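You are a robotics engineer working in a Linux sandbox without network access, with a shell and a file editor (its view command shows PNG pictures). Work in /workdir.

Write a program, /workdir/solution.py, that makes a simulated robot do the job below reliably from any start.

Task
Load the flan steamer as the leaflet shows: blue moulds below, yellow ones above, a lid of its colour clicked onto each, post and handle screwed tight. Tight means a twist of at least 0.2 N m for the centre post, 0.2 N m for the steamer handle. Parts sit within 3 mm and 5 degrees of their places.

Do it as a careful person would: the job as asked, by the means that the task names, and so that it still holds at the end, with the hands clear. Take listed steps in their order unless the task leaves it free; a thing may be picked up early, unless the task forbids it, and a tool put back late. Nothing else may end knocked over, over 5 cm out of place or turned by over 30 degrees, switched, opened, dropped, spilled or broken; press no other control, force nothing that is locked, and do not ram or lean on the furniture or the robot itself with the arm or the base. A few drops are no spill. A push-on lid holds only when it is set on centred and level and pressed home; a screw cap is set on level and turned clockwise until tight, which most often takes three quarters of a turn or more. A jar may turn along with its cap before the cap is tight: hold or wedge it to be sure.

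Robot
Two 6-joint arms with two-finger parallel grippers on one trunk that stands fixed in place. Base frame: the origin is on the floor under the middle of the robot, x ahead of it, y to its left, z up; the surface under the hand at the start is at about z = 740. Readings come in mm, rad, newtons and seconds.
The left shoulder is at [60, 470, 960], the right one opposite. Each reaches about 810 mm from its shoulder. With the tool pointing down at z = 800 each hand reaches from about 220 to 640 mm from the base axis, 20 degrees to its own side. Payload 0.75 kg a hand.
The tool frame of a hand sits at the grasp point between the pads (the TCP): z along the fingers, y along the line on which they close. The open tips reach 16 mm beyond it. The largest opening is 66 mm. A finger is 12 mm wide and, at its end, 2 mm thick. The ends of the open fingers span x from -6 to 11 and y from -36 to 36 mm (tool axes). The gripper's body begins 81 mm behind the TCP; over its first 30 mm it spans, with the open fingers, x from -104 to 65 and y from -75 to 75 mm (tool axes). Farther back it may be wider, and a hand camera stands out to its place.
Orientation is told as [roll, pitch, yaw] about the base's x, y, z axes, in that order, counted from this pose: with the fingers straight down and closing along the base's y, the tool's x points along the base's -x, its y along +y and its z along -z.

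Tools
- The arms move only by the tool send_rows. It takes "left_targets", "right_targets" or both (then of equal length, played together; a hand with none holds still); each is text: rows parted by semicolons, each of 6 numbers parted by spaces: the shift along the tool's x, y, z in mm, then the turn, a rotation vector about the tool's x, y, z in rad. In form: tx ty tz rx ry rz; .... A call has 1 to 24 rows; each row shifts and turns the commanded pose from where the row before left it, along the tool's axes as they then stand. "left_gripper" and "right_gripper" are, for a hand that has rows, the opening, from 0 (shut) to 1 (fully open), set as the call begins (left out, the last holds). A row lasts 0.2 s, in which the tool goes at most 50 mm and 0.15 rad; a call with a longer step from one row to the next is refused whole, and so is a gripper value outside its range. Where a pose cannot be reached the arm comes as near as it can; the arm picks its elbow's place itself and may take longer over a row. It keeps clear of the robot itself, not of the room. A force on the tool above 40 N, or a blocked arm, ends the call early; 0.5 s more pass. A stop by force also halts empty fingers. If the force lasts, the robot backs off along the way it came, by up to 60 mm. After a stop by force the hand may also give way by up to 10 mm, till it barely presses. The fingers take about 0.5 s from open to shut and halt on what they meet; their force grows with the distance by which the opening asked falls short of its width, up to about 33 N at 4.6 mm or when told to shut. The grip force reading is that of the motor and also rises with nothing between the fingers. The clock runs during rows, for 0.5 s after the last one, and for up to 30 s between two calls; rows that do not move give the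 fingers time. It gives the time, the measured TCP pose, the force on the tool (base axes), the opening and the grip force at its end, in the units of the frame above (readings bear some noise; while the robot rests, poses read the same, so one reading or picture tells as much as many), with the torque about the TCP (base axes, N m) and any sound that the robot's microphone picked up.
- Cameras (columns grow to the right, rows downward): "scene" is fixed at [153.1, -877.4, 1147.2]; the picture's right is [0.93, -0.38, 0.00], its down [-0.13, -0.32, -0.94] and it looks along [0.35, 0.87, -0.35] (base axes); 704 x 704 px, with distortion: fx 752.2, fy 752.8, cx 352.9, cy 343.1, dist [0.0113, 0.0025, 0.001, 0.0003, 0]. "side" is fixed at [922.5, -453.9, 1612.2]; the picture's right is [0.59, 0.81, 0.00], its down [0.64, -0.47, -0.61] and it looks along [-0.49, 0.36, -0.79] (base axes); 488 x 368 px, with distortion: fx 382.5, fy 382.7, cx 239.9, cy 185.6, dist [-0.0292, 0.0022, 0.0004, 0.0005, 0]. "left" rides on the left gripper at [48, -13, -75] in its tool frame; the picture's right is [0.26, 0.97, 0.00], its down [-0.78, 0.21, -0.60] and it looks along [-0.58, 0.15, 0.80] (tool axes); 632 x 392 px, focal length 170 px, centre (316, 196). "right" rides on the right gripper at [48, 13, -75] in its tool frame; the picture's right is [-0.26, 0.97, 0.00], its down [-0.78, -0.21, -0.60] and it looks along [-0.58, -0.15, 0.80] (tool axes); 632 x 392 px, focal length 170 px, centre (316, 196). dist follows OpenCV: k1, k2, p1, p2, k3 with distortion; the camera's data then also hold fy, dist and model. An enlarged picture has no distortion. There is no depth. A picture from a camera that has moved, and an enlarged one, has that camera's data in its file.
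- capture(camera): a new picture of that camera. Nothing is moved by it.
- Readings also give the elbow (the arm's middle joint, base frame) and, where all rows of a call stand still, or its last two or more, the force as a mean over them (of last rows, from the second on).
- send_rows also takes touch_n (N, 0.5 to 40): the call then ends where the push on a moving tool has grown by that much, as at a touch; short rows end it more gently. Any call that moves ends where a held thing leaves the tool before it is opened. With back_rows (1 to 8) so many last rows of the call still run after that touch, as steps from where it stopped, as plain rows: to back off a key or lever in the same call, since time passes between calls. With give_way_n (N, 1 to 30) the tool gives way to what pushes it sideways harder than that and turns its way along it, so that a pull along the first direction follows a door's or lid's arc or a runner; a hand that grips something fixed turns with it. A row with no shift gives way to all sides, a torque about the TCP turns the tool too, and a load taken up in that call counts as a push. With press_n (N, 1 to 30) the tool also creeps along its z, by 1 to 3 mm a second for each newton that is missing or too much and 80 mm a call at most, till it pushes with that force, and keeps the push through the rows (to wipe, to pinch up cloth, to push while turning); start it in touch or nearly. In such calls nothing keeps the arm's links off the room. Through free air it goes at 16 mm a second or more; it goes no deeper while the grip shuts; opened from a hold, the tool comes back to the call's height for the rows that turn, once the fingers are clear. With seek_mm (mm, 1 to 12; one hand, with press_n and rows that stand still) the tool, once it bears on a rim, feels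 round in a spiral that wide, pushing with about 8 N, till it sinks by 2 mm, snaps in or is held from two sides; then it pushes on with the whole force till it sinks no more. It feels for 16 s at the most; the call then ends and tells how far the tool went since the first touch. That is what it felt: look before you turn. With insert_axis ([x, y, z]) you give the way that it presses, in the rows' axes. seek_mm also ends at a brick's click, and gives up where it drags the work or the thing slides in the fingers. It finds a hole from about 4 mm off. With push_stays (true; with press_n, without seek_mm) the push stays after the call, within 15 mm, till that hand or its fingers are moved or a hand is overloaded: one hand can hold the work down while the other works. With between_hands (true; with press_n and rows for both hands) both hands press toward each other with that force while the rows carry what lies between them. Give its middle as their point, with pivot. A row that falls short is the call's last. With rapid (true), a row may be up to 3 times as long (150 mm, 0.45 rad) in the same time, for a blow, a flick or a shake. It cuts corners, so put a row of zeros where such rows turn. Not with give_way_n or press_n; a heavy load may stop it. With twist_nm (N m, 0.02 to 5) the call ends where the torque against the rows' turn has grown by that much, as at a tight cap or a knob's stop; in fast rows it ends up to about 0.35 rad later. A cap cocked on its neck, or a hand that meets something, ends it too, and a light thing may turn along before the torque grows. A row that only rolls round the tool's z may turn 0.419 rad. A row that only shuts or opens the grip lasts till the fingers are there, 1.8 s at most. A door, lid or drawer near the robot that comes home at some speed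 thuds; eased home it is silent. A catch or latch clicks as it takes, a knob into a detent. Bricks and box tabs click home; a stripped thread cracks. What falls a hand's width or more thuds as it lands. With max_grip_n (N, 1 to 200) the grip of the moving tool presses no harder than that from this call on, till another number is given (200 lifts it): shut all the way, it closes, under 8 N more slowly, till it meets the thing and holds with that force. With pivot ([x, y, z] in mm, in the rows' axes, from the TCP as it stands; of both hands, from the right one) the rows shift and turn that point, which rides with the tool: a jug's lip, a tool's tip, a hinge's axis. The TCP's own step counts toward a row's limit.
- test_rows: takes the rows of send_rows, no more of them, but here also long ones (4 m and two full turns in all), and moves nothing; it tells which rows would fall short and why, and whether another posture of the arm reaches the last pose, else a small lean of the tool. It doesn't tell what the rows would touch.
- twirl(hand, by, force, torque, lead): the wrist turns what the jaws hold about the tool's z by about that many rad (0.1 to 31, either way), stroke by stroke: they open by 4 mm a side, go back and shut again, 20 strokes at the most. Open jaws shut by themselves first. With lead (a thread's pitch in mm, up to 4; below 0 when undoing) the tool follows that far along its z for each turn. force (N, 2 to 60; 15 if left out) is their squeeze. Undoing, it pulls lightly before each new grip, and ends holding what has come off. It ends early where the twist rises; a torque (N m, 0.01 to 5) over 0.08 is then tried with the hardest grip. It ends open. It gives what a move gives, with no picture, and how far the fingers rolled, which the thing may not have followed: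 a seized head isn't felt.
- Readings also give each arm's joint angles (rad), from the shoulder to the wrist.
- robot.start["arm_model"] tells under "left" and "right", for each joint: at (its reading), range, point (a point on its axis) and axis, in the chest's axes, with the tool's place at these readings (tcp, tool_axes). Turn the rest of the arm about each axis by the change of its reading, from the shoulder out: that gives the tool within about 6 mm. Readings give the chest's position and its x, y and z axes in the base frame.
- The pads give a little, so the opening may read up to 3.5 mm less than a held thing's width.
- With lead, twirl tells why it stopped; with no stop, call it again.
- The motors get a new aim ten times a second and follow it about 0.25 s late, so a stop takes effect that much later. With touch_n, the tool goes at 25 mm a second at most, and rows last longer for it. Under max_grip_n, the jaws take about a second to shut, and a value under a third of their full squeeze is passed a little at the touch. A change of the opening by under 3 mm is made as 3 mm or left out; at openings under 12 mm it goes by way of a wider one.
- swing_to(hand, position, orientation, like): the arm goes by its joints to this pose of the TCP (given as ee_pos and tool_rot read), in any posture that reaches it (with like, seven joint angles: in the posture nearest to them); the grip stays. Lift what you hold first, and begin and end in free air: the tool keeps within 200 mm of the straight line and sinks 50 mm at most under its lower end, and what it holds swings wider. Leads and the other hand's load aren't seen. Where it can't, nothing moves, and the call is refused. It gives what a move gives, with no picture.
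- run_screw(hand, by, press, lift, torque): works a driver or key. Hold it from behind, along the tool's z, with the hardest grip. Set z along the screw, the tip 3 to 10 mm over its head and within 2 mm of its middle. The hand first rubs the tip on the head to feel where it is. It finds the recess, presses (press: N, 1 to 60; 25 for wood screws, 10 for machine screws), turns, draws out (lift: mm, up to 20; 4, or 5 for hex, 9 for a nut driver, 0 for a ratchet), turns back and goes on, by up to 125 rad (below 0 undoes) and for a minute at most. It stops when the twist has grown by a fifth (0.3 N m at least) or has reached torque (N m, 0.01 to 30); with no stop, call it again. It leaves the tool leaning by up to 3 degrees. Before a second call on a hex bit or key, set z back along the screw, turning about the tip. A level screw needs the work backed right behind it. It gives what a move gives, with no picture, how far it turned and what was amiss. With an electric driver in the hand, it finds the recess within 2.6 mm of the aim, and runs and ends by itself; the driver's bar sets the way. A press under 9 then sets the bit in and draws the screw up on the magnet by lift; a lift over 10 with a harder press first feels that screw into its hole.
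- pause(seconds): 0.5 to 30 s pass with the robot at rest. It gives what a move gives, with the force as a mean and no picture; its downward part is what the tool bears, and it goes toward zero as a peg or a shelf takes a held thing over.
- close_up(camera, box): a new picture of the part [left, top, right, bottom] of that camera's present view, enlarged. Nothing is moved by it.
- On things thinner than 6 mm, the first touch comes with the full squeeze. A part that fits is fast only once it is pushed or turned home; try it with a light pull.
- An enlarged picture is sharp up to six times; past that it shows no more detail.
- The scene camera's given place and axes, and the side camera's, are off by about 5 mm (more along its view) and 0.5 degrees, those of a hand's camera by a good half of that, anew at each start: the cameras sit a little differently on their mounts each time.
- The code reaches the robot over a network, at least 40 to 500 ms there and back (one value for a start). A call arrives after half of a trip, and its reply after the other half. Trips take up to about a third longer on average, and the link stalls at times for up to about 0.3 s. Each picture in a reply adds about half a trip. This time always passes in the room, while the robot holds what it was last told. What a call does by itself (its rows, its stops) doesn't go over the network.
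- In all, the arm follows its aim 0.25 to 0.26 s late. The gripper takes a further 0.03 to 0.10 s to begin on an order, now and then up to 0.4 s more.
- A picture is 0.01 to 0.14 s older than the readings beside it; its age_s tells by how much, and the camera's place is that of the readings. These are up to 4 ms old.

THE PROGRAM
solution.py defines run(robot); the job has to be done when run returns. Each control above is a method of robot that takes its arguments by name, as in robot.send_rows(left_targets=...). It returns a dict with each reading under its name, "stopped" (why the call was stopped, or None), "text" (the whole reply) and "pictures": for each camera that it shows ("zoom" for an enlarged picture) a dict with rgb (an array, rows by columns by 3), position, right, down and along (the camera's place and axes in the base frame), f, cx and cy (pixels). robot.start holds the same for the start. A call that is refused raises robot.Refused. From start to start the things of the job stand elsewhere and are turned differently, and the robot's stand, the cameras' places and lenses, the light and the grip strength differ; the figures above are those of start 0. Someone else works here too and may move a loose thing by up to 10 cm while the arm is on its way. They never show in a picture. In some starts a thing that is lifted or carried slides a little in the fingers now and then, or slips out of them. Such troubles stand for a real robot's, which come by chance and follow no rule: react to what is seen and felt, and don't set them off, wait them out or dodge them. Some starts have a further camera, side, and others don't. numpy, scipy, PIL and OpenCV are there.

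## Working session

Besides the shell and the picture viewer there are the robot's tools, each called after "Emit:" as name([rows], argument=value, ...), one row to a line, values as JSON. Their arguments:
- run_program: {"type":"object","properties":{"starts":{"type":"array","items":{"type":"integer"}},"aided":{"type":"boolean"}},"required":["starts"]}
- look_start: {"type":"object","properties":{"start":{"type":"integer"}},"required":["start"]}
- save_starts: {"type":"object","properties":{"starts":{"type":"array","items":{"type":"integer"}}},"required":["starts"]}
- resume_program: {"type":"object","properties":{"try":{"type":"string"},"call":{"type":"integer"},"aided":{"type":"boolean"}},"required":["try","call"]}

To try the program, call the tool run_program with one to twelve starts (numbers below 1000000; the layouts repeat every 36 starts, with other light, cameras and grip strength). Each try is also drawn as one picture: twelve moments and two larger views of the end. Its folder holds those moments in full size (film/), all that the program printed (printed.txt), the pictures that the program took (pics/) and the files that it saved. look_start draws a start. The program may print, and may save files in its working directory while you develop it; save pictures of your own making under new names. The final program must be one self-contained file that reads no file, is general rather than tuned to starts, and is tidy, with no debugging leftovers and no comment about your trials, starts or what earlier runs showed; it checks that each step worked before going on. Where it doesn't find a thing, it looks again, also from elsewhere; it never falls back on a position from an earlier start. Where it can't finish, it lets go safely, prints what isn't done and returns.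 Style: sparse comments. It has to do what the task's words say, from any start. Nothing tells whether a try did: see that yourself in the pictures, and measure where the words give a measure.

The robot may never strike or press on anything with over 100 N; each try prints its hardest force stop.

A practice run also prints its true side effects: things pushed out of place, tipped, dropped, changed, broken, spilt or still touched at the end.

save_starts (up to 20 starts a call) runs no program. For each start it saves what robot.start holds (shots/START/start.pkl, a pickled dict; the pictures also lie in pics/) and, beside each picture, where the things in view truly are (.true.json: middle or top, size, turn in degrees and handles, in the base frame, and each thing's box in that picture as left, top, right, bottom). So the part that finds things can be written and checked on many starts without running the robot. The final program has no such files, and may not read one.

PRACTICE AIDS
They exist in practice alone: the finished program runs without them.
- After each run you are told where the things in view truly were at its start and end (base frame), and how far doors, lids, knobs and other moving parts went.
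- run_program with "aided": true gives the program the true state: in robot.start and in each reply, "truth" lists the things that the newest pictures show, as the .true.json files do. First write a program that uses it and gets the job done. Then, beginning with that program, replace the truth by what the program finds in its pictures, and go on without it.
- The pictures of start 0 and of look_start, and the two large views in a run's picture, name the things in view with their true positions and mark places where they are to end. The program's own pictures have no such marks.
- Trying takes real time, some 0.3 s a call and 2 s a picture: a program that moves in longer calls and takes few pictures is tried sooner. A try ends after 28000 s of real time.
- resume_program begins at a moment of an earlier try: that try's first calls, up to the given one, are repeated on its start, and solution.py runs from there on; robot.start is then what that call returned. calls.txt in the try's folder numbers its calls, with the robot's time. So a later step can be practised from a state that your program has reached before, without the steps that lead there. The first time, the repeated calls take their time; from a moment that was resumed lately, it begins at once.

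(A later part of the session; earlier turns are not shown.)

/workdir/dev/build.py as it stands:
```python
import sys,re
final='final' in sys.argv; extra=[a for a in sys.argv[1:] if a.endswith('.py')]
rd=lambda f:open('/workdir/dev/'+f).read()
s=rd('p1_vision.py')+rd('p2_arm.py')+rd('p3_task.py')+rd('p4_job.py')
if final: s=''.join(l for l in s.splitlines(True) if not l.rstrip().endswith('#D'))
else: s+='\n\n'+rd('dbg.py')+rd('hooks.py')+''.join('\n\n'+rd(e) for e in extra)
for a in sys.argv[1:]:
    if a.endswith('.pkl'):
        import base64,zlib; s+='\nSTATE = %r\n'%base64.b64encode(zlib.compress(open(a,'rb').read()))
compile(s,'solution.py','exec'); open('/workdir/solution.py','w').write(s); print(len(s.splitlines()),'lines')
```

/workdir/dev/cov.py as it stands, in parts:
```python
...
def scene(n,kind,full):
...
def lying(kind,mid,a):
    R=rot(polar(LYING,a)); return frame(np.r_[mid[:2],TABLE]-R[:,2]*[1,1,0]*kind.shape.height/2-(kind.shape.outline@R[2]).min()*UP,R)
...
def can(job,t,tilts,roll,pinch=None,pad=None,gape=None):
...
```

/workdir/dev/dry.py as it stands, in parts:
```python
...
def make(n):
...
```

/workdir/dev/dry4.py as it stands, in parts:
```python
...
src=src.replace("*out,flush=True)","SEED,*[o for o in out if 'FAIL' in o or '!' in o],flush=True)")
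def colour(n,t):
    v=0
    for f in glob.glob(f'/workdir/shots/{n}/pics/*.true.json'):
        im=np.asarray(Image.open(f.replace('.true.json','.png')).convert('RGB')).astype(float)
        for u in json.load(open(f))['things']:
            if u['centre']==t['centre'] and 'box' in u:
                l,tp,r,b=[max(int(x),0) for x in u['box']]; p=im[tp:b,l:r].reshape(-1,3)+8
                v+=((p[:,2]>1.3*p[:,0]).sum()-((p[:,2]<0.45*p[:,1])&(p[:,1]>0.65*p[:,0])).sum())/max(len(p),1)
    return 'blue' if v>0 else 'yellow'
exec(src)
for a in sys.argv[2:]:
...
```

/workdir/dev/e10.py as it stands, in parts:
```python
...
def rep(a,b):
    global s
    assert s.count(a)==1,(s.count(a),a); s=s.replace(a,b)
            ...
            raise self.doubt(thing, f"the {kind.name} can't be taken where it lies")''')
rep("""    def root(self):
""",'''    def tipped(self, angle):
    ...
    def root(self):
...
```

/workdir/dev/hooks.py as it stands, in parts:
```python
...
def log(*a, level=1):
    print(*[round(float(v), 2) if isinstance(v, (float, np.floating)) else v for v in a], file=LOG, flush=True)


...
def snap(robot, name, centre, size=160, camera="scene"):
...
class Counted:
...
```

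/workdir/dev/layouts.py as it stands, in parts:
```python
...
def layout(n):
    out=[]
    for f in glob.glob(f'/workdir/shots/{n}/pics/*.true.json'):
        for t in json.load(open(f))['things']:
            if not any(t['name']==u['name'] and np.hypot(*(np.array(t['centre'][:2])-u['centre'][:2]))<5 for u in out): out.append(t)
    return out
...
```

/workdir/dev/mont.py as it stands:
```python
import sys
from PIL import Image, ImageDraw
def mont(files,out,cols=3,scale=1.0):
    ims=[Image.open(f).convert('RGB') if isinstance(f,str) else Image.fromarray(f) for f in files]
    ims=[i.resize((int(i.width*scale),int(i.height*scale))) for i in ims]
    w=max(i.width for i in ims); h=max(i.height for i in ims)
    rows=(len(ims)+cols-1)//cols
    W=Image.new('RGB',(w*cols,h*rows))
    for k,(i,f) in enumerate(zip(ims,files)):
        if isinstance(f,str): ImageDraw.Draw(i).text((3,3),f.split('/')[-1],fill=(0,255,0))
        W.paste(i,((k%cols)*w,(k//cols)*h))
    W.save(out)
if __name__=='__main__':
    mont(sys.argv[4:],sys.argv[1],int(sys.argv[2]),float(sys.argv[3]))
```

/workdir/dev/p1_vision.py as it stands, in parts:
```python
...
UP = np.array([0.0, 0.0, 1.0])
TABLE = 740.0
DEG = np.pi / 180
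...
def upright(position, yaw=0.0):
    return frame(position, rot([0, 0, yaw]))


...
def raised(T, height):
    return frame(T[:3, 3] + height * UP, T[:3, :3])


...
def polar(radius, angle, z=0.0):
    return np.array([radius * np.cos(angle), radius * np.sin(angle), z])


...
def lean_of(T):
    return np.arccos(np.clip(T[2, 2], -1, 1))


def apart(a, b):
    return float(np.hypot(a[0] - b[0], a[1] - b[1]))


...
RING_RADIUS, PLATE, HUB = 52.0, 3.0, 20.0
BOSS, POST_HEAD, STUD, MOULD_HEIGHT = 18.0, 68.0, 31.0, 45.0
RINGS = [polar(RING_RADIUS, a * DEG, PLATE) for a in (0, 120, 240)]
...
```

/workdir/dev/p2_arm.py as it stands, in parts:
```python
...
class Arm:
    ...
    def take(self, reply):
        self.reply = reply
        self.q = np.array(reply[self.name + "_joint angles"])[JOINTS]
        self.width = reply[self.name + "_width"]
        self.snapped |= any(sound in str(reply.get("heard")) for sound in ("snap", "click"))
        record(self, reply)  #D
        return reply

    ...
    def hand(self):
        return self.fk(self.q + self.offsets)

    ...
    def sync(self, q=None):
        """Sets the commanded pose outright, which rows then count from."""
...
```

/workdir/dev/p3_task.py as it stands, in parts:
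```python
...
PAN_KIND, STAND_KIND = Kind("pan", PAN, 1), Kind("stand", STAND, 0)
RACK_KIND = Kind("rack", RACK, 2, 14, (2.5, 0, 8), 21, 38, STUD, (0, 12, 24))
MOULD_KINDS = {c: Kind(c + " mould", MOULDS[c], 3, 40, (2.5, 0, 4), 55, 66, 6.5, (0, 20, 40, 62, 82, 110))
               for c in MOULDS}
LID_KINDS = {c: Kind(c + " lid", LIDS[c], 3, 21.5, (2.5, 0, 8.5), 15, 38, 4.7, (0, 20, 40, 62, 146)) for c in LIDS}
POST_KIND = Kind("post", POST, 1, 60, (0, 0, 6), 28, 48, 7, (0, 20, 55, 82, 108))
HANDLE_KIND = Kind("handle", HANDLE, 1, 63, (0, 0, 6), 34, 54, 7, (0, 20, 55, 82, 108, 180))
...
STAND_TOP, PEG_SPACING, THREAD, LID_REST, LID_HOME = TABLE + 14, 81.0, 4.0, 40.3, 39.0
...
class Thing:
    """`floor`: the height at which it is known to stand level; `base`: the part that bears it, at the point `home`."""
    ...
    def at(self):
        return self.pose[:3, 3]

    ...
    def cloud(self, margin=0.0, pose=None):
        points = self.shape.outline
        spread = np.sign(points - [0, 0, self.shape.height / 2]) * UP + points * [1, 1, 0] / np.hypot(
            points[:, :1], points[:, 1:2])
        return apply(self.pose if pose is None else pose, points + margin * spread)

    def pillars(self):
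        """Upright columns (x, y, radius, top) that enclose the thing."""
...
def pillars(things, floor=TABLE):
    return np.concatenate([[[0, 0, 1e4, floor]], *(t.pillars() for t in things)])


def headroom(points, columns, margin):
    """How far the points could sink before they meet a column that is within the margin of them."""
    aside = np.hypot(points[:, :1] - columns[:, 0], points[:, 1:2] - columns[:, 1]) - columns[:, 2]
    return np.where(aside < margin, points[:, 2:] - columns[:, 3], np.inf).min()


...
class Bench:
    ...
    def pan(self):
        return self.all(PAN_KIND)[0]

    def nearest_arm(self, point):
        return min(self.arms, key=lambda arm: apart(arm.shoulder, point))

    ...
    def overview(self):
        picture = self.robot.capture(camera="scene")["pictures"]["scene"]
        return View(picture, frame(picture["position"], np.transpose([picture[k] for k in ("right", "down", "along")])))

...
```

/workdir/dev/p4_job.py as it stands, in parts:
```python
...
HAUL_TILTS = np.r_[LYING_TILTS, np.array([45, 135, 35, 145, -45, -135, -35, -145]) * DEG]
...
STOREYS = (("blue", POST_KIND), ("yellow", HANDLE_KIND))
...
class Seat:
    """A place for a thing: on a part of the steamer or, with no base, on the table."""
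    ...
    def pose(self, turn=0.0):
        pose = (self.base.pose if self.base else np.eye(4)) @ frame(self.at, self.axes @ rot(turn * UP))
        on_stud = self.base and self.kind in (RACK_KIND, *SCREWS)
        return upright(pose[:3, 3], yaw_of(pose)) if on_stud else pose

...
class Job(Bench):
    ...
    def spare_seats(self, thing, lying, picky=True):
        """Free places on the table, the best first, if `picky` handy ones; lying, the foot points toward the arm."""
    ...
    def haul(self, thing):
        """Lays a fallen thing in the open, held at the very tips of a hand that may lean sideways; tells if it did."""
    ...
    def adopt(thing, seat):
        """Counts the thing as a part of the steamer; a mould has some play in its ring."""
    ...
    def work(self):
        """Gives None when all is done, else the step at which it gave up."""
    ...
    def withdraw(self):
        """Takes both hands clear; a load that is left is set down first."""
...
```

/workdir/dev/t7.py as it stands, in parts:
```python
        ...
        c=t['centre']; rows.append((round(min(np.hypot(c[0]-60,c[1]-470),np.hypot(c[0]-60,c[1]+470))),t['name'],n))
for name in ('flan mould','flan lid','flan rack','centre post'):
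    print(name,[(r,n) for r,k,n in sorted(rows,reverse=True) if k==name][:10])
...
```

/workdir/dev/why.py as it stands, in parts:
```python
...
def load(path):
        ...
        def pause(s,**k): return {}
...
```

```bash
cd /workdir; for n in 7 4 6 2; do echo "== $n"; grep -E "DROP|FOUND|HAUL|TROUBLE|LAID" runs/050_start$n/log.txt | cut -c1-190; done; cd dev; cat > cov6.py <<'E'
import sys,re
exec(open('cov3.py').read().rsplit("if __name__",1)[0])
for run,n in (('050',7),('050',2),('050',4),('050',6),('048',1),('048',3),('048',9),('048',11),('048',15)):
    L=open(f'../runs/{run}_start{n}/log.txt').read().split('\n'); L=[l for l in L if l.startswith(('FOUND','HAUL','DROP'))]+['']
    for l,nx in zip(L,L[1:]):
        if l.startswith('FOUND') and not nx.startswith('HAUL'):
            v=np.array(re.findall(r'-?\d+\.\d*',l),float); kind=POST_KIND if 'post' in l else HANDLE_KIND; a=np.arctan2(v[4],v[3])+np.pi/2
            job=make(n); job.things=[t for t in job.things if t.kind is not kind and t.kind is not POST_KIND]
            t=Thing(kind,lying(kind,v[:3],a)); job.things.append(t); seats=list(job.spare_seats(t,True))
            W=HAUL_TILTS; c=can(job,t,W,0.8,pad=13,gape=kind.width+11)
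            job2,_=scene(n,kind,kind is HANDLE_KIND); job2.things.append(t); c2=can(job2,t,W,0.8,pad=13,gape=kind.width+11)
            print(run,n,kind.name,v[:2],'seats',len(seats),'pick',c,'| real scene',c2,flush=True)
E
timeout 400 python cov6.py
```

```text
== 7
DROP post [442.5 253.6 740.2] 150.48
FOUND post [421.4 207.7 754.2] [ 80.2 -59.5   6. ]
DROP handle [553.1 -52.5 740.2] 331.9
FOUND handle [568.5 -59.3 755.3] [-86.6  48.9  10.4]
HAUL handle [568.5 -59.3 755.3] right [ 362.1 -328.8  749.6] depth 13 6 roll -32.82 z [ 19.2  51.7 -83.4]
LAID [ 397.6 -311.7  754.6] [89.5 42.3 13.9]
== 4
DROP post [527.9 309.3 740. ] 361.66
FOUND post [510.1 289.4 754.4] [-93.5 -34.7   6.6]
DROP handle [574.2  55.5 740. ] 327.15
FOUND handle [593.5  42.6 755.5] [-85.1  49.7  17.2]
HAUL handle [593.5  42.6 755.5] left [312.5 559.6 749.4] depth 15 6 roll -31.77 z [ 70.3   2.7 -71.1]
LAID [350.4 573.  754.1] [93.3 32.8 14.5]
== 6
DROP post [535.8 219.1 740.2] 359.41
FOUND post [534.4 225.7 754.1] [-99.9   1.5   4.1]
HAUL post [534.4 225.7 754.1] left [251.1 456.2 748.9] depth 11 12 roll 24.76 z [ -3.1  42.  -90.7]
LAID [303.  453.1 746.3] [98.6 -6.8 15.2]
DROP handle [549.  172.6 740.2] 178.27
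FOUND handle [522.1 175.8 755.3] [ 98.  -15.9  11.8]
== 2
DROP post [471.5 223.4 740. ] 156.74
FOUND post [477.2 219.  754.3] [ 91.  -40.3   9.8]
DROP handle [574.  184.9 740. ] 199.14
FOUND handle [559.  181.2 754.7] [92.5 34.6 15.7]
050 7 post [421.4 207.7] seats 3 pick ('l', 75, -38) | real scene ('l', 75, -38)
050 2 post [477.2 219. ] seats 1 pick ('l', 90, -36) | real scene ('l', 90, -36)
050 2 handle [559.  181.2] seats 3 pick ('l', 90, -20) | real scene ('l', 90, -20)
050 4 post [510.1 289.4] seats 7 pick ('l', 90, -15) | real scene ('l', 90, -15)
050 6 handle [522.1 175.8] seats 7 pick ('l', 90, 9) | real scene ('l', 90, -30)
048 1 handle [518.2 302. ] seats 14 pick ('l', 90, -29) | real scene ('l', 90, -29)
048 3 post [581.5 204.9] seats 3 pick ('l', 90, -7) | real scene ('l', 90, -7)
048 9 handle [583.4  99.1] seats 9 pick ('l', -120, 26) | real scene None
048 11 post [495.2 -30.5] seats 3 pick ('r', 120, 27) | real scene ('r', 120, 27)
048 15 handle [559.6 220. ] seats 8 pick ('l', 90, -18) | real scene ('l', 90, -18)
```

```bash
cd /workdir; grep -A32 "HAUL" runs/050_start6/log.txt | grep -v "move" | cut -c1-170; cd dev; cat > cov7.py <<'E'
import sys,json,glob
from PIL import Image
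d4=open('dry4.py').read(); exec(d4[d4.index('def colour'):d4.index('exec(src)')])
src=open('cov3.py').read().rsplit("if __name__",1)[0]; exec(src)
def real(n,kind):
    job,srcp=scene(n,kind,0); racks=[]
    for t in layout(n):
        c=t['centre']
        if t['name'] in('flan mould','flan lid') and colour(n,t)=='yellow': job.things.append(Thing((MOULD_KINDS if 'mould' in t['name'] else LID_KINDS)['yellow'],upright((*c[:2],TABLE)),TABLE))
        if t['name']=='flan rack': racks.append(Thing(RACK_KIND,upright((*c[:2],TABLE)),TABLE))
    job.things.append(min(racks,key=lambda t:apart(t.at,job.nearest_arm(job.pan.at).shoulder)))
    return job,srcp
rng=np.random.default_rng(int(sys.argv[1])); k=0
while k<22:
    n=int(rng.integers(20)); job,s=real(n,POST_KIND); kind=POST_KIND
    mid=job.pan.at+polar(rng.uniform(115,200),rng.uniform(-1.7,1.7)); t=Thing(kind,lying(kind,mid,rng.random()*6.283))
    if headroom(t.cloud(),pillars(job.things)[1:],0)<0: continue
    job.things.append(t); k+=1; job.left.reserve=job.right.reserve=-16; out=[]
    job.pick=lambda arm,th,g,learn=True,gape=None: out.append((arm.name[0],round(np.arcsin((th.pose@g)[2,1])/DEG))); job.set_aside=lambda arm,l,s: out.append(s.at[:2]); job.tune=lambda a:None
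    print(n,mid[:2],'seats',len(list(job.spare_seats(t,True))),'pick',can(job,t,HAUL_TILTS,0.8,pad=15,gape=kind.width+11),job.haul(t),out,flush=True)
E
(timeout 250 python cov7.py 0 > /tmp/c0.txt 2>&1 & timeout 250 python cov7.py 1 > /tmp/c1.txt 2>&1; wait); cat /tmp/c0.txt /tmp/c1.txt
```

```text
HAUL post [534.4 225.7 754.1] left [251.1 456.2 748.9] depth 11 12 roll 24.76 z [ -3.1  42.  -90.7]
  v034 sight post | [584.8 224.2 748.5] lean 86.9 yaw -16.2 sh 0.76 n 126
  v035 sight post | [584.7 223.6 748.8] lean 86.7 yaw -15.5 sh 0.72 n 203
gripped post 28.6 30.7
  v036 held post | [585.4 224.1 774.4] lean 86.1 yaw -15.2 sh 0.73 n 151
   slid [ 0.3  0.   0.3 -0.   0.7  0.6] w 28.6
  v037 held post | [252.8 456.8 804.8] lean 82.2 yaw 179.4 sh 0.74 n 163
   slid [-0.5 -0.1  0.4 -0.  -0.4  0.1] w 28.6
   touch 7 8.55 [1.7, 0.2, 1.2]
   touch 1 1.05 [1.0, 0.6, 1.7]
   touch -4 -3.86 [0.2, 0.6, 3.9]
   touch -9 -6.91 [-2.6, 1.7, 10.8]
   touch -14 -9.4 [-9.6, 0.9, 24.4]
LAID [303.  453.1 746.3] [98.6 -6.8 15.2]
TRUE laid pan(440 80 764 y-90 t0) post(302 452 755 y-88 t84)
  v038 sight handle | [581.3  22.9 752.4] lean 0.7 yaw -1.9 sh 0.85 n 79
  v039 sight handle | [581.   23.3 753.2] lean 1.1 yaw 1.2 sh 0.90 n 140
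gripped handle 34.6 31.2
12 [470.7 261.6] seats 21 pick ('l', 90, -13) True [('l', 2), array([419.1, 444.2])]
14 [575.7  43.5] seats 8 pick ('r', 60, 34) True [('r', 34), array([ 312.7, -226.9])]
7 [576.5 181.8] seats 16 pick ('l', 90, -35) True [('l', 0), array([395. , 465.3])]
13 [532.3 166.5] seats 12 pick ('l', 90, -14) True [('l', 1), array([259.3, 336.5])]
11 [562.7 134.6] seats 7 pick ('l', 90, 0) True [('l', 0), array([255.7, 563.1])]
7 [555.  -60.9] seats 16 pick ('r', 60, -45) True [('r', -1), array([ 312.9, -397.6])]
17 [551.3 -64.9] seats 11 pick ('r', 90, 16) True [('r', 11), array([ 276.8, -409.3])]
9 [567.5 -97.7] seats 10 pick ('r', 90, 12) True [('r', 12), array([ 325.8, -376.5])]
12 [557.1 157.5] seats 21 pick ('l', 90, -36) True [('l', -2), array([419.1, 444.2])]
6 [633.9  53.5] seats 6 pick None False []
1 [573.6 296.7] seats 16 pick ('l', 90, -10) True [('l', -1), array([301.8, 555.8])]
19 [512.2 -52.6] seats 10 pick ('l', 90, 34) True [('r', 0), array([ 271.6, -173.1])]
14 [ 458.5 -113.1] seats 8 pick ('l', 75, 37) True [('r', 2), array([ 312.7, -226.9])]
1 [551.1  61. ] seats 18 pick ('l', 90, -37) True [('l', -17), array([299.8, 515.3])]
4 [478.9  51.6] seats 14 pick ('l', -90, 9) True [('l', -1), array([299.8, 515.2])]
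1 [573.4 139.3] seats 14 pick ('l', 75, 0) True [('l', -10), array([299.8, 515.3])]
11 [441.7 248.2] seats 7 pick ('l', 90, -18) True [('l', 2), array([255.7, 563.1])]
1 [502.4 333.3] seats 16 pick ('l', 90, -42) True [('l', -2), array([299.8, 515.3])]
11 [466.3 227.2] seats 11 pick ('l', 90, -40) True [('l', 0), array([255.7, 563.1])]
11 [505.3 215.4] seats 7 pick ('l', 90, -28) True [('l', 1), array([255.7, 563.1])]
5 [ 453.7 -108. ] seats 15 pick ('l', 90, -42) True [('r', -2), array([ 389.7, -277.4])]
12 [576.7   0. ] seats 19 pick ('r', 75, 31) True [('r', -22), array([ 323.6, -427.8])]
9 [ 559.1 -153.2] seats 10 pick ('r', 90, 8) True [('r', -1), array([ 325.8, -376.5])]
5 [434.3 -81.6] seats 15 pick ('l', 60, 14) True [('r', -1), array([ 389.7, -277.4])]
2 [489.3 -65.4] seats 9 pick ('r', 90, -15) True [('r', 0), array([ 323.6, -427.7])]
3 [539.  265.7] seats 8 pick ('l', 90, -16) True [('l', 1), array([251.1, 456.2])]
15 [557.8  91.5] seats 11 pick ('l', 60, -5) True [('l', 0), array([255.7, 563.1])]
11 [543.3 200.1] seats 7 pick ('l', 90, -38) True [('l', 2), array([255.7, 563.1])]
10 [537.  323.4] seats 6 pick ('l', 90, 21) True [('l', 1), array([312.6, 535.9])]
16 [531.2 -78.9] seats 11 pick ('r', 90, 11) True [('r', 6), array([ 301.4, -227.6])]
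5 [577.2 -45.7] seats 10 pick ('r', 90, 22) True [('r', 12), array([ 389.7, -277.4])]
3 [432.4 -34.9] seats 9 pick ('l', 75, 3) True [('r', -2), array([ 383.9, -405.6])]
18 [523.1 187.5] seats 14 pick ('l', 90, 14) True [('l', -1), array([419. , 475.8])]
17 [493.9 187.6] seats 9 pick ('l', 90, -39) True [('l', -34), array([383. , 475.7])]
16 [559.3  -5.7] seats 11 pick ('r', 90, -38) True [('r', -24), array([ 301.4, -227.6])]
14 [423.8 -67.8] seats 8 pick ('l', 105, -9) True [('r', 0), array([ 312.7, -226.9])]
15 [593.  168.3] seats 10 pick ('l', 90, -40) True [('l', -5), array([255.7, 563.1])]
5 [522.6 -58.4] seats 14 pick ('r', 90, 16) True [('r', 1), array([ 389.7, -277.4])]
17 [580.7 192.1] seats 9 pick ('l', 90, -16) True [('l', -1), array([383. , 475.7])]
11 [506.6 230.8] seats 8 pick ('l', 90, -26) True [('l', -2), array([254.1, 543. ])]
2 [538.1  -8.7] seats 9 pick ('r', 105, 2) True [('r', 2), array([ 323.6, -427.7])]
17 [555.9 220.6] seats 9 pick ('l', 90, -20) True [('l', 0), array([383. , 475.7])]
15 [594.3 196. ] seats 10 pick ('l', 90, -40) True [('l', 0), array([255.7, 563.1])]
11 [527.7 -49.7] seats 7 pick ('r', 90, 12) True [('r', 12), array([ 346.7, -224.7])]
```

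```bash
cd /workdir/dev; python - <<'E'
s=open('e10.py').read()
s=s.replace('''rep("""    def root(self):''','''rep("""                thing.pose, thing.floor = arm.hand @ thing.held, TABLE if lean_of(seat.pose()) < DEG else None
""","""                thing.pose, thing.floor = arm.hand @ thing.held, TABLE if lean_of(seat.pose()) < DEG else None
                thing.pose = raised(thing.pose, max(TABLE - thing.cloud()[:, 2].min(), 0))
""")
rep("""    def root(self):''')
open('e10.py','w').write(s)
import pickle
st=pickle.load(open('../shots/206/start.pkl','rb')); st['pictures']={k:dict(v,rgb=v['rgb'].shape) for k,v in st['pictures'].items()}; st.pop('truth',None)
pickle.dump(st,open('s206.pkl','wb'))
E
python e10.py; cat > x16.py <<'E'
def run(robot):
    import base64, zlib
    start = pickle.loads(zlib.decompress(base64.b64decode(STATE)))
    start["pictures"] = {k: dict(v, rgb=np.zeros(v["rgb"], np.uint8)) for k, v in start["pictures"].items()}
    robot = Counted(robot, 630); robot.start = start
    job = Job(robot); r = robot.pause(seconds=0.5)
    for a in job.arms:
        a.take(r); a.sync(); log("ARM", a.name, a.hand[:3, 3], a.width)
    job.things = [Thing(PAN_KIND, upright((440, 80, TABLE)), TABLE), Thing(STAND_KIND, upright((640, 29, TABLE), 114 * DEG))]
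    def put(seat):
        t = Thing(seat.kind, seat.pose()); job.things.append(t); job.adopt(t, seat); t.aligned_with, t.tight = 7, True; return t
    base, height = job.pan, BOSS
    for colour, sk in STOREYS:
        rack = put(Seat(RACK_KIND, base, height * UP))
        for ring in RINGS:
            put(Seat(LID_KINDS[colour], put(Seat(MOULD_KINDS[colour], rack, ring)), LID_REST * UP))
        if sk is POST_KIND: base, height = put(Seat(sk, rack, HUB * UP)), POST_HEAD
    job.handle_ready = True; job.lost[HANDLE_KIND] = [np.array([541., 4, 755])]
    try:
        undone = job.work()
    except SystemExit:
        return print("stopped")
    job.withdraw()
    snap(job.robot, "end", job.pan.at + [0, 0, 100], 260)
    print("FLAWS", [(t.kind.name, t.at.round()) for t in job.flaws])
    print(f"Not done: {undone}" if undone else "The steamer is loaded.", "t", job.left.reply["time"], "calls", job.robot.calls)
E
python build.py x16.py s206.pkl; sed -n 622,640p ../runs/047_start206/calls.txt; ls ../runs/047_start206/pics | grep png | tail -45 | tr '\n' ' '; wc -l ../runs/047_start206/calls.txt
```

```text
2067 lines
622 1093.7 s close_up
623 1097.9 s close_up
624 1105.8 s send_rows
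625 1110.0 s send_rows
626 1110.4 s capture
627 1111.0 s close_up
628 1114.9 s close_up
629 1124.7 s send_rows
630 1128.7 s send_rows
631 1129.1 s capture
632 1129.7 s capture
633 1132.8 s close_up
634 1137.7 s close_up
635 1143.5 s send_rows
636 1143.8 s capture
637 1144.4 s close_up
638 1148.1 s close_up
639 1152.7 s close_up
640 1160.5 s send_rows
834_zoom.png 836_left.png 837_zoom.png 839_left.png 840_zoom.png 843_left.png 844_zoom.png 845_zoom.png 846_zoom.png 849_right.png 850_zoom.png 851_zoom.png 852_zoom.png 854_right.png 855_zoom.png 856_zoom.png 858_right.png 859_zoom.png 860_zoom.png 862_right.png 863_zoom.png 864_zoom.png 865_zoom.png 868_left.png 871_left.png 873_left.png 874_zoom.png 876_left.png 877_zoom.png 879_left.png 880_zoom.png 881_zoom.png 883_left.png 884_zoom.png 887_right.png 888_zoom.png 889_zoom.png 891_right.png 892_zoom.png 893_zoom.png 895_right.png 896_zoom.png 897_zoom.png 898_zoom.png 901_right.png 836 ../runs/047_start206/calls.txt
```

```bash
cd /workdir; sed -n 560,623p runs/047_start206/calls.txt | awk '{printf "%s:%s:%s  ", $1,$2,substr($4,1,5)}'; echo; tail -3 runs/047_start206/calls.txt; ls runs/047_start206/pics | grep png | awk -F_ '$1>590 && $1<700' | tr '\n' ' '
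```

```text
560:896.9:captu  561:897.5:close  562:905.7:send_  563:906.9:swing  564:908.3:send_  565:908.7:captu  566:909.3:close  567:917.8:send_  568:918.9:swing  569:920.2:send_  570:920.6:captu  571:921.2:close  572:926.2:close  573:934.8:send_  574:935.9:swing  575:937.2:send_  576:937.6:captu  577:938.1:close  578:943.0:close  579:947.9:close  580:956.1:send_  581:960.3:send_  582:960.7:captu  583:961.3:close  584:965.9:close  585:970.1:close  586:980.7:send_  587:984.7:send_  588:985.2:captu  589:985.8:captu  590:989.2:close  591:995.0:close  592:1001.3:send_  593:1001.7:captu  594:1002.3:close  595:1006.6:close  596:1015.6:send_  597:1016.7:swing  598:1018.3:send_  599:1018.7:captu  600:1019.3:close  601:1024.0:close  602:1032.2:send_  603:1036.5:send_  604:1036.9:captu  605:1037.6:close  606:1041.7:close  607:1045.3:close  608:1055.5:send_  609:1059.4:send_  610:1059.8:captu  611:1060.4:captu  612:1063.7:close  613:1068.9:close  614:1074.9:send_  615:1075.2:captu  616:1075.8:close  617:1079.8:close  618:1084.5:close  619:1088.7:send_  620:1089.1:captu  621:1089.7:close  622:1093.7:close  623:1097.9:close  
834 1773.8 s send_rows
835 1774.2 s capture
836 1777.8 s send_rows
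593_zoom.png 595_zoom.png 597_zoom.png 601_zoom.png 603_zoom.png 608_zoom.png 613_right.png 614_zoom.png 618_right.png 619_zoom.png 623_right.png 624_zoom.png 625_zoom.png 630_right.png 631_zoom.png 632_zoom.png 633_zoom.png 636_left.png 637_zoom.png 638_zoom.png 639_zoom.png 643_right.png 644_right.png 645_zoom.png 646_zoom.png 648_right.png 649_zoom.png 650_zoom.png 654_right.png 655_zoom.png 656_zoom.png 659_left.png 661_zoom.png 662_zoom.png 663_zoom.png 666_right.png 667_right.png 668_zoom.png 669_zoom.png 671_right.png 672_zoom.png 673_zoom.png 674_zoom.png 676_right.png 677_zoom.png 678_zoom.png 680_zoom.png 683_left.png 684_zoom.png 685_zoom.png 688_right.png 689_right.png 690_zoom.png 691_zoom.png 693_right.png 694_zoom.png 695_zoom.png 696_zoom.png 
```

```bash
cd /workdir; sed -n 525,562p runs/047_start206/calls.txt | awk '{printf "%s:%s:%s  ", $1,$2,substr($4,1,5)}'; echo; d=runs/047_start206/pics; python dev/mont.py m.png 4 0.5 $d/593_zoom.png $d/597_zoom.png $d/601_zoom.png $d/603_zoom.png $d/608_zoom.png $d/613_right.png $d/614_zoom.png $d/618_right.png $d/619_zoom.png $d/623_right.png $d/624_zoom.png $d/625_zoom.png
```

```text
525:839.2:close  526:843.8:send_  527:844.2:close  528:846.8:send_  529:847.3:close  530:848.9:send_  531:849.2:close  532:851.3:send_  533:851.7:close  534:853.6:send_  535:855.1:send_  536:856.7:send_  537:858.2:send_  538:860.5:send_  539:862.2:send_  540:864.3:send_  541:864.8:close  542:866.9:send_  543:867.3:close  544:869.6:send_  545:870.1:close  546:871.9:send_  547:873.4:send_  548:874.6:send_  549:875.0:close  550:877.2:send_  551:877.6:close  552:880.4:send_  553:882.0:send_  554:883.6:send_  555:883.9:close  556:888.5:send_  557:889.6:swing  558:892.8:send_  559:896.5:send_  560:896.9:captu  561:897.5:close  562:905.7:send_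  
```

View /workdir/m.png

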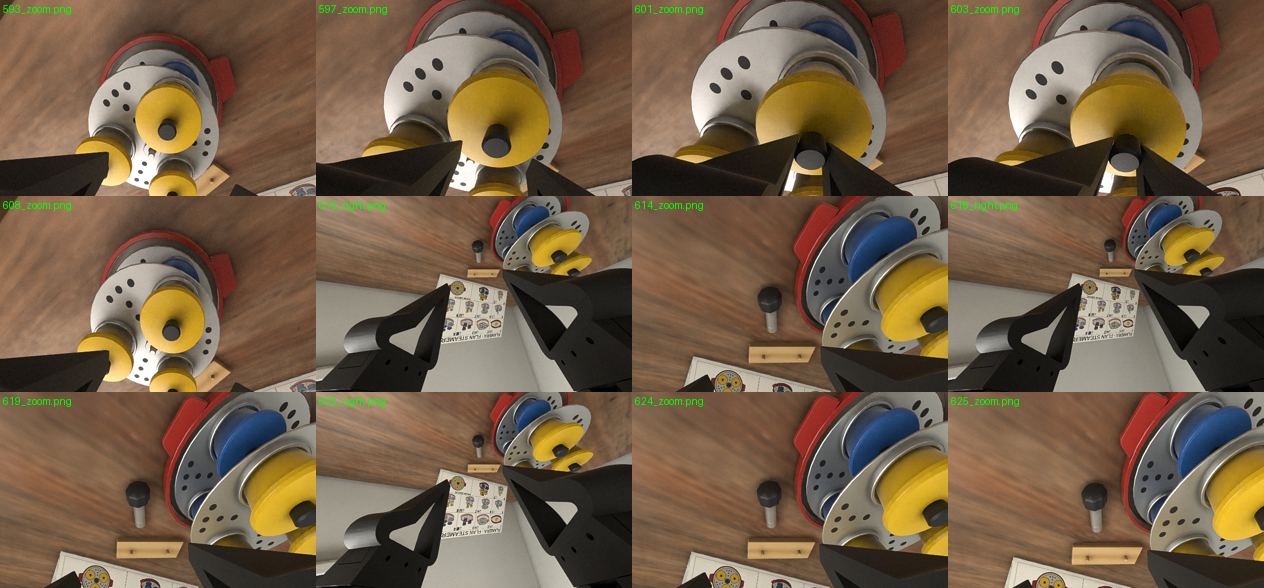

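Emit:
resume_program(try="047_start206", call=555, aided=true)

```text
start 206: the program ran to its end; ended at 1222 s after 161 calls; force stops 0; side effects: none; picture: runs/051_start206/film.png
truly, at the start (base frame, mm): steamer pan middle [440.0, 80.0, 764.0], turned -90.0 degrees; flan rack middle [528.0, 333.0, 750.0], turned -68.0 degrees; flan mould middle [337.0, 242.0, 762.0], turned -101.0 degrees; flan mould middle [302.0, -144.0, 762.0], turned -87.0 degrees; flan mould middle [317.0, 400.0, 762.0], turned -112.0 degrees; flan rack middle [479.0, -183.0, 750.0], turned -9.0 degrees; flan mould middle [298.0, 4.0, 762.0], turned -75.0 degrees; flan mould middle [338.0, 320.0, 762.0], turned -90.0 degrees; flan mould middle [338.0, -229.0, 762.0], turned -178.0 degrees; flan lid middle [448.0, -354.0, 752.0], turned -23.0 degrees; flan lid middle [487.0, 548.0, 752.0], turned -160.0 degrees; flan lid middle [647.0, -250.0, 752.0], turned -126.0 degrees; centre post middle [607.0, 103.0, 803.0], turned -66.0 degrees; flan lid middle [371.0, 497.0, 752.0], turned 177.0 degrees; flan lid middle [540.0, -329.0, 752.0], turned -3.0 degrees; flan lid middle [677.0, 515.0, 752.0], turned 38.0 degrees
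truly, at the end (base frame, mm): steamer pan middle [436.0, 82.0, 764.0], turned -91.0 degrees; flan rack middle [436.0, 82.0, 856.0], turned -90.0 degrees; flan mould middle [408.0, 127.0, 783.0], turned -92.0 degrees; flan mould middle [409.0, 38.0, 783.0], turned -87.0 degrees; flan mould middle [486.0, 82.0, 783.0], turned -129.0 degrees; flan rack middle [436.0, 82.0, 768.0], turned 30.0 degrees; flan mould middle [412.0, 127.0, 871.0], turned -92.0 degrees; flan mould middle [487.0, 82.0, 871.0], turned -100.0 degrees; flan mould middle [410.0, 37.0, 871.0], turned -150.0 degrees; flan lid middle [408.0, 127.0, 813.0], turned 36.0 degrees; flan lid middle [486.0, 82.0, 813.0], turned 136.0 degrees; flan lid middle [409.0, 38.0, 813.0], turned -91.0 degrees; centre post middle [436.0, 82.0, 827.0], turned -105.0 degrees; flan lid middle [487.0, 82.0, 901.0], turned 135.0 degrees; flan lid middle [410.0, 37.0, 900.0], turned 37.0 degrees; flan lid middle [412.0, 127.0, 900.0], turned -15.0 degrees
While setting a handle in its place: the handle is not where it was.
While setting a handle in its place: the steamer is not where it was.
FLAWS []
The steamer is loaded. t 1220.9 calls 791
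```

```bash
cd /workdir; grep -v -E "^  move|TRUTH|TEXT" runs/051_start206/log.txt | cut -c1-165 | head -120; ls runs/051_start206/s*.jpg
```

```text
ARM left [ 398.4  141.3 1013.9] 65.5
ARM right [ 298.7 -534.8 1017.8] 65.9
mount left [ 0.8 -1.2 -4.2  0.1  0.2  0.1] 0.96
MOUNT FOUND left True
  v001 pan | [440.   82.8 732.2] lean 4.0 yaw -0.0 sh 0.71 n 96
  v002 pan | [443.3 105.8 750.2] lean 1.4 yaw 0.0 sh 0.66 n 105
  v003 found handle -0.00 | [491.   31.5 740. ] lean 0.0 yaw 0.0 sh 0.00 n 0
  v004 found handle 0.13 | [463.2 134.9 888.3] lean 19.4 yaw -6.5 sh 0.33 n 158
  v005 found handle 0.27 | [ 297.9 -382.1  776.4] lean 108.7 yaw 6.9 sh 0.42 n 44
  v006 found handle 0.70 | [594.1  29.  764.7] lean 83.1 yaw -16.4 sh 0.84 n 58
MARK finding the parts call 646 t 915.0 {'pause': (1, 2), 'swing_to': (2, 4), 'send_rows': (4, 14), 'capture': (4, 7), 'close_up': (5, 21)}
RELAY handle [594.1  29.  764.7] right [420. -93. 740.] lean 83.11  tilt 45.0
mount right [-1.8  1.2  0.2  0.1  0.3  0.1] 1.0
MOUNT FOUND right True
  v007 pan | [434.2  94.  746. ] lean 1.5 yaw -0.0 sh 0.77 n 138
  v008 pan | [428.7  84.  740.2] lean 0.1 yaw -0.0 sh 0.77 n 141
  v009 sight handle | [570.6  10.7 750. ] lean 80.9 yaw -21.5 sh 0.82 n 99
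  v010 sight handle | [570.6  12.3 750.4] lean 81.4 yaw -29.2 sh 0.84 n 123
  v011 sight handle | [573.1  13.4 751.3] lean 82.2 yaw -26.8 sh 0.92 n 128
gripped handle 34.3 29.0
  v012 held handle | [567.3  18.7 767.4] lean 78.7 yaw -19.5 sh 1.00 n 69
   slid [ 4.2  6.1  4.1 -3.2  5.  -4.7] w 34.3
  v013 held handle | [421.3 -89.5 795.8] lean 1.4 yaw -71.1 sh 1.00 n 68
   slid [ 0.5  0.9  0.3 -1.2  0.5  0.3] w 34.3
   touch 7 5.07 [-10.7, -8.9, 1.7]
   touch 1 2.18 [-9.0, -7.9, 5.5]
   touch -4 1.25 [-1.8, -2.2, 8.1]
MARK setting a handle in its place call 670 t 968.1 {'pause': (1, 2), 'swing_to': (2, 4), 'send_rows': (18, 89), 'capture': (8, 15), 'close_up': (11, 31)}
MOUNT handle [420.8 -91.8 741.3] right tilt 35.0 [ 0.  0. 24.] reserve 0
  v014 sight handle | [415.3 -61.  740.3] lean 0.0 yaw -69.9 sh 0.07 n 109
TROUBLE the handle is not where it was 
  v015 found handle 0.96 | [ 384.9 -138.1  750. ] lean 81.1 yaw -16.1 sh 0.96 n 72
MARK setting a handle in its place call 678 t 980.1 {'pause': (1, 2), 'swing_to': (3, 6), 'send_rows': (22, 105), 'capture': (9, 16), 'close_up': (13, 34)}
RELAY handle [ 384.9 -138.1  750. ] left [336.  239.7 740. ] lean 81.07  tilt 45.0
  v016 sight handle | [ 397.2 -132.   751.8] lean 80.8 yaw -18.9 sh 0.87 n 110
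  v017 sight handle | [ 394.1 -134.3  747.9] lean 81.2 yaw -17.7 sh 0.86 n 134
  v018 sight handle | [ 393.7 -135.4  747. ] lean 81.1 yaw -24.3 sh 0.90 n 125
  v019 sight handle | [ 395.1 -135.1  747.3] lean 77.8 yaw -24.2 sh 0.90 n 108
gripped handle 34.3 29.1
  v020 held handle | [ 394.1 -133.4  766. ] lean 74.8 yaw -25.7 sh 0.96 n 67
   slid [ 2.2 -1.6  2.4  0.8  2.7  1.5] w 34.3
  v021 held handle | [337.8 240.  794.7] lean 2.3 yaw 43.8 sh 0.99 n 68
   slid [ 1.6 -2.3  1.8  1.   2.   2. ] w 34.3
   touch 7 6.37 [1.5, -0.7, 1.4]
   touch 1 1.37 [-6.0, 2.8, 1.4]
   touch -4 -0.27 [3.0, 1.2, 10.3]
MARK setting a handle in its place call 700 t 1041.0 {'pause': (1, 2), 'swing_to': (3, 6), 'send_rows': (36, 188), 'capture': (11, 20), 'close_up': (19, 44)}
MOUNT handle [337.9 239.9 740.1] left tilt 15.0 [ 0.  0. 24.] reserve 0
  v022 sight handle | [349.9 240.6 739.6] lean 0.3 yaw 44.6 sh 0.79 n 83
  v023 sight handle | [349.3 240.2 740.3] lean 1.9 yaw 44.9 sh 0.71 n 155
gripped handle 34.7 28.3
  v024 held handle | [347.8 238.9 765.4] lean 0.6 yaw 46.1 sh 0.85 n 150
   slid [-0.8 -1.4 -0.6  1.6  0.6 -0.6] w 34.7
  v025 held handle | [427.4  83.7 897. ] lean 1.6 yaw 36.7 sh 0.78 n 89
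   slid [ 1.8 -0.6 -0.4  0.7  1.7 -0.1] w 34.7
  v026 family rack | [442.9  96.5 850.4] lean 4.2 yaw -0.5 sh 0.42 n 357
   settle yellow mould [-0.4  0.4  0. ] [-0.4  0.5  0. ] 0.76 46
   settle yellow mould [ 0.1  0.5 -0. ] [0.1 0.5 0. ] 0.76 122
   settle yellow mould [-0.1  2.9 -0. ] [-0.1  1.8  0.1] 0.95 77
  v027 settled | [442.9  96.1 850.3] lean 4.4 yaw -0.5 sh 0.43 n 354
TROUBLE the steamer is not where it was 
  v028 held handle | [428.   83.9 897.6] lean 1.5 yaw 36.6 sh 0.73 n 130
   slid [ 0.2  0.1 -0.3 -0.1  0.2  0.1] w 34.7
  v029 pan | [429.4  84.5 740.6] lean 0.3 yaw -0.0 sh 0.81 n 144
  v030 pan | [428.7  84.1 740.3] lean 0.2 yaw -0.0 sh 0.80 n 148
  v031 held handle | [549.8 204.  792.6] lean 0.4 yaw 54.9 sh 0.89 n 147
   slid [ 0.2  0.2 -0.3 -0.2 -0.   0.1] w 34.7
   touch 7 5.89 [0.6, -0.7, 1.2]
   touch 1 2.5 [-0.3, 0.3, 5.2]
   touch -4 2.47 [1.2, -1.6, 8.6]
MARK setting a handle in its place call 726 t 1087.5 {'pause': (1, 2), 'swing_to': (4, 23), 'send_rows': (51, 260), 'capture': (14, 26), 'close_up': (26, 58)}
MOUNT handle [555.4 200.8 742.5] left tilt 15.0 [ 0.  0. 24.] reserve 0
  v032 pan | [447.6 109.7 740.2] lean 4.8 yaw 0.0 sh 0.76 n 106
  v033 pan | [442.6  95.5 739.8] lean 2.4 yaw -0.0 sh 0.78 n 110
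  v034 sight handle | [554.2 193.4 739.5] lean 0.3 yaw 54.7 sh 0.86 n 62
  v035 sight handle | [553.5 194.4 741.3] lean 1.8 yaw 49.8 sh 0.91 n 163
  v036 sight handle | [553.7 195.3 741.5] lean 1.7 yaw 44.0 sh 0.89 n 162
gripped handle 34.3 28.6
  v037 held handle | [552.7 194.5 766.1] lean 1.2 yaw 44.0 sh 0.96 n 144
   slid [-0.8 -0.3 -0.2  0.6 -0.2 -0.3] w 34.3
  v038 held handle | [439.1  90.  893.1] lean 0.2 yaw 39.2 sh 0.83 n 82
   slid [-0.1 -0.2  0.2  0.2 -0.1 -0.1] w 34.3
  v039 family rack | [438.6  84.2 847.5] lean 0.8 yaw 0.4 sh 0.56 n 388
   settle yellow mould [0.1 0.9 0. ] [0.  0.3 0. ] 0.97 118
   settle yellow mould [ 0.1  1.1 -0. ] [ 0.2 -0.7 -0. ] 0.96 94
  v040 settled | [438.8  84.3 847.2] lean 1.5 yaw 0.3 sh 0.60 n 393
   off [ 0.6  6.3 21.9  0.2  0. ]
  v041 held handle | [439.8  85.5 881.8] lean 0.5 yaw 40.7 sh 0.81 n 84
   slid [ 0.3  0.  -0.2 -0.1  0.3  0. ] w 34.3
  v042 family rack | [438.7  83.5 847.4] lean 1.3 yaw 0.2 sh 0.61 n 376
   settle yellow mould [0.  0.8 0. ] [-0.1 -0.  -0. ] 0.96 122
   settle yellow mould [ 0.2  1.  -0. ] [ 0.  -0.1 -0. ] 0.95 98
   off [ 1.3  2.5 10.4  0.2  0.5]
  v043 held handle | [439.8  84.5 882.4] lean 0.5 yaw 40.8 sh 0.78 n 83
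   slid [-0.1 -0.   0.1  0.1 -0.  -0. ] w 34.3
  v044 family rack | [438.6  83.9 847.3] lean 1.3 yaw 0.2 sh 0.60 n 377
   settle yellow mould [-0.1  0.8  0. ] [-0.1  0.  -0. ] 0.96 119
   settle yellow mould [ 0.2  1.  -0. ] [ 0. -0. -0.] 0.93 102
   off [ 1.5  1.2 11.2 -0.   0.5]
  v045 held handle | [440.4  84.1 883.1] lean 0.4 yaw 40.8 sh 0.79 n 83
   slid [-0.1  0.1  0.1 -0.  -0.1  0. ] w 34.3
  v046 family rack | [438.9  83.8 847.5] lean 1.2 yaw 0.1 sh 0.61 n 374
   settle yellow mould [-0.3  0.8  0. ] [-0.2 -0.  -0. ] 0.96 117
   settle yellow mould [ 0.2  1.1 -0. ] [0.1 0.1 0. ] 0.89 104
   off [ 1.7  0.7 11.6 -0.1  0.4]
  v047 held handle | [439.3  84.2 880.8] lean 0.4 yaw 40.8 sh 0.79 n 83
   slid [-0.  -0.1 -0.1  0.1 -0.1 -0. ] w 34.3
  v048 family rack | [439.2  84.1 847. ] lean 1.4 yaw -0.1 sh 0.63 n 372
   settle yellow mould [-0.5  0.9  0. ] [-0.2  0.  -0. ] 0.96 119
   settle yellow mould [ 0.2  1.  -0. ] [-0. -0. -0.] 0.95 97
   off [ 0.4  0.6  9.8 -0.   0.4]
   down 0 [-1.4 -0.7  0.4] [-0.7, 0.2, 6.3]
  v049 held handle | [438.2  84.5 871.6] lean 1.4 yaw 40.5 sh 0.75 n 85
   slid [ 0.6  1.6 -0.4 -1.5  0.7  0.5] w 34.3
  v050 family rack | [439.3  82.9 847.6] lean 1.7 yaw -0.2 sh 0.69 n 361
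   settle yellow mould [-0.7  0.7  0. ] [-0.2 -0.2 -0. ] 0.99 132
   settle yellow mould [-0.   1.1  0. ] [-0.2  0.1 -0. ] 0.91 85
  v051 settled | [439.4  82.9 847.7] lean 1.6 yaw -0.2 sh 0.70 n 366
   off [-0.9  2.1 -0.1  1.2 -0.7]
  v052 family rack | [439.9  84.5 848.2] lean 1.7 yaw 0.1 sh 0.59 n 511
runs/051_start206/s063.jpg
```

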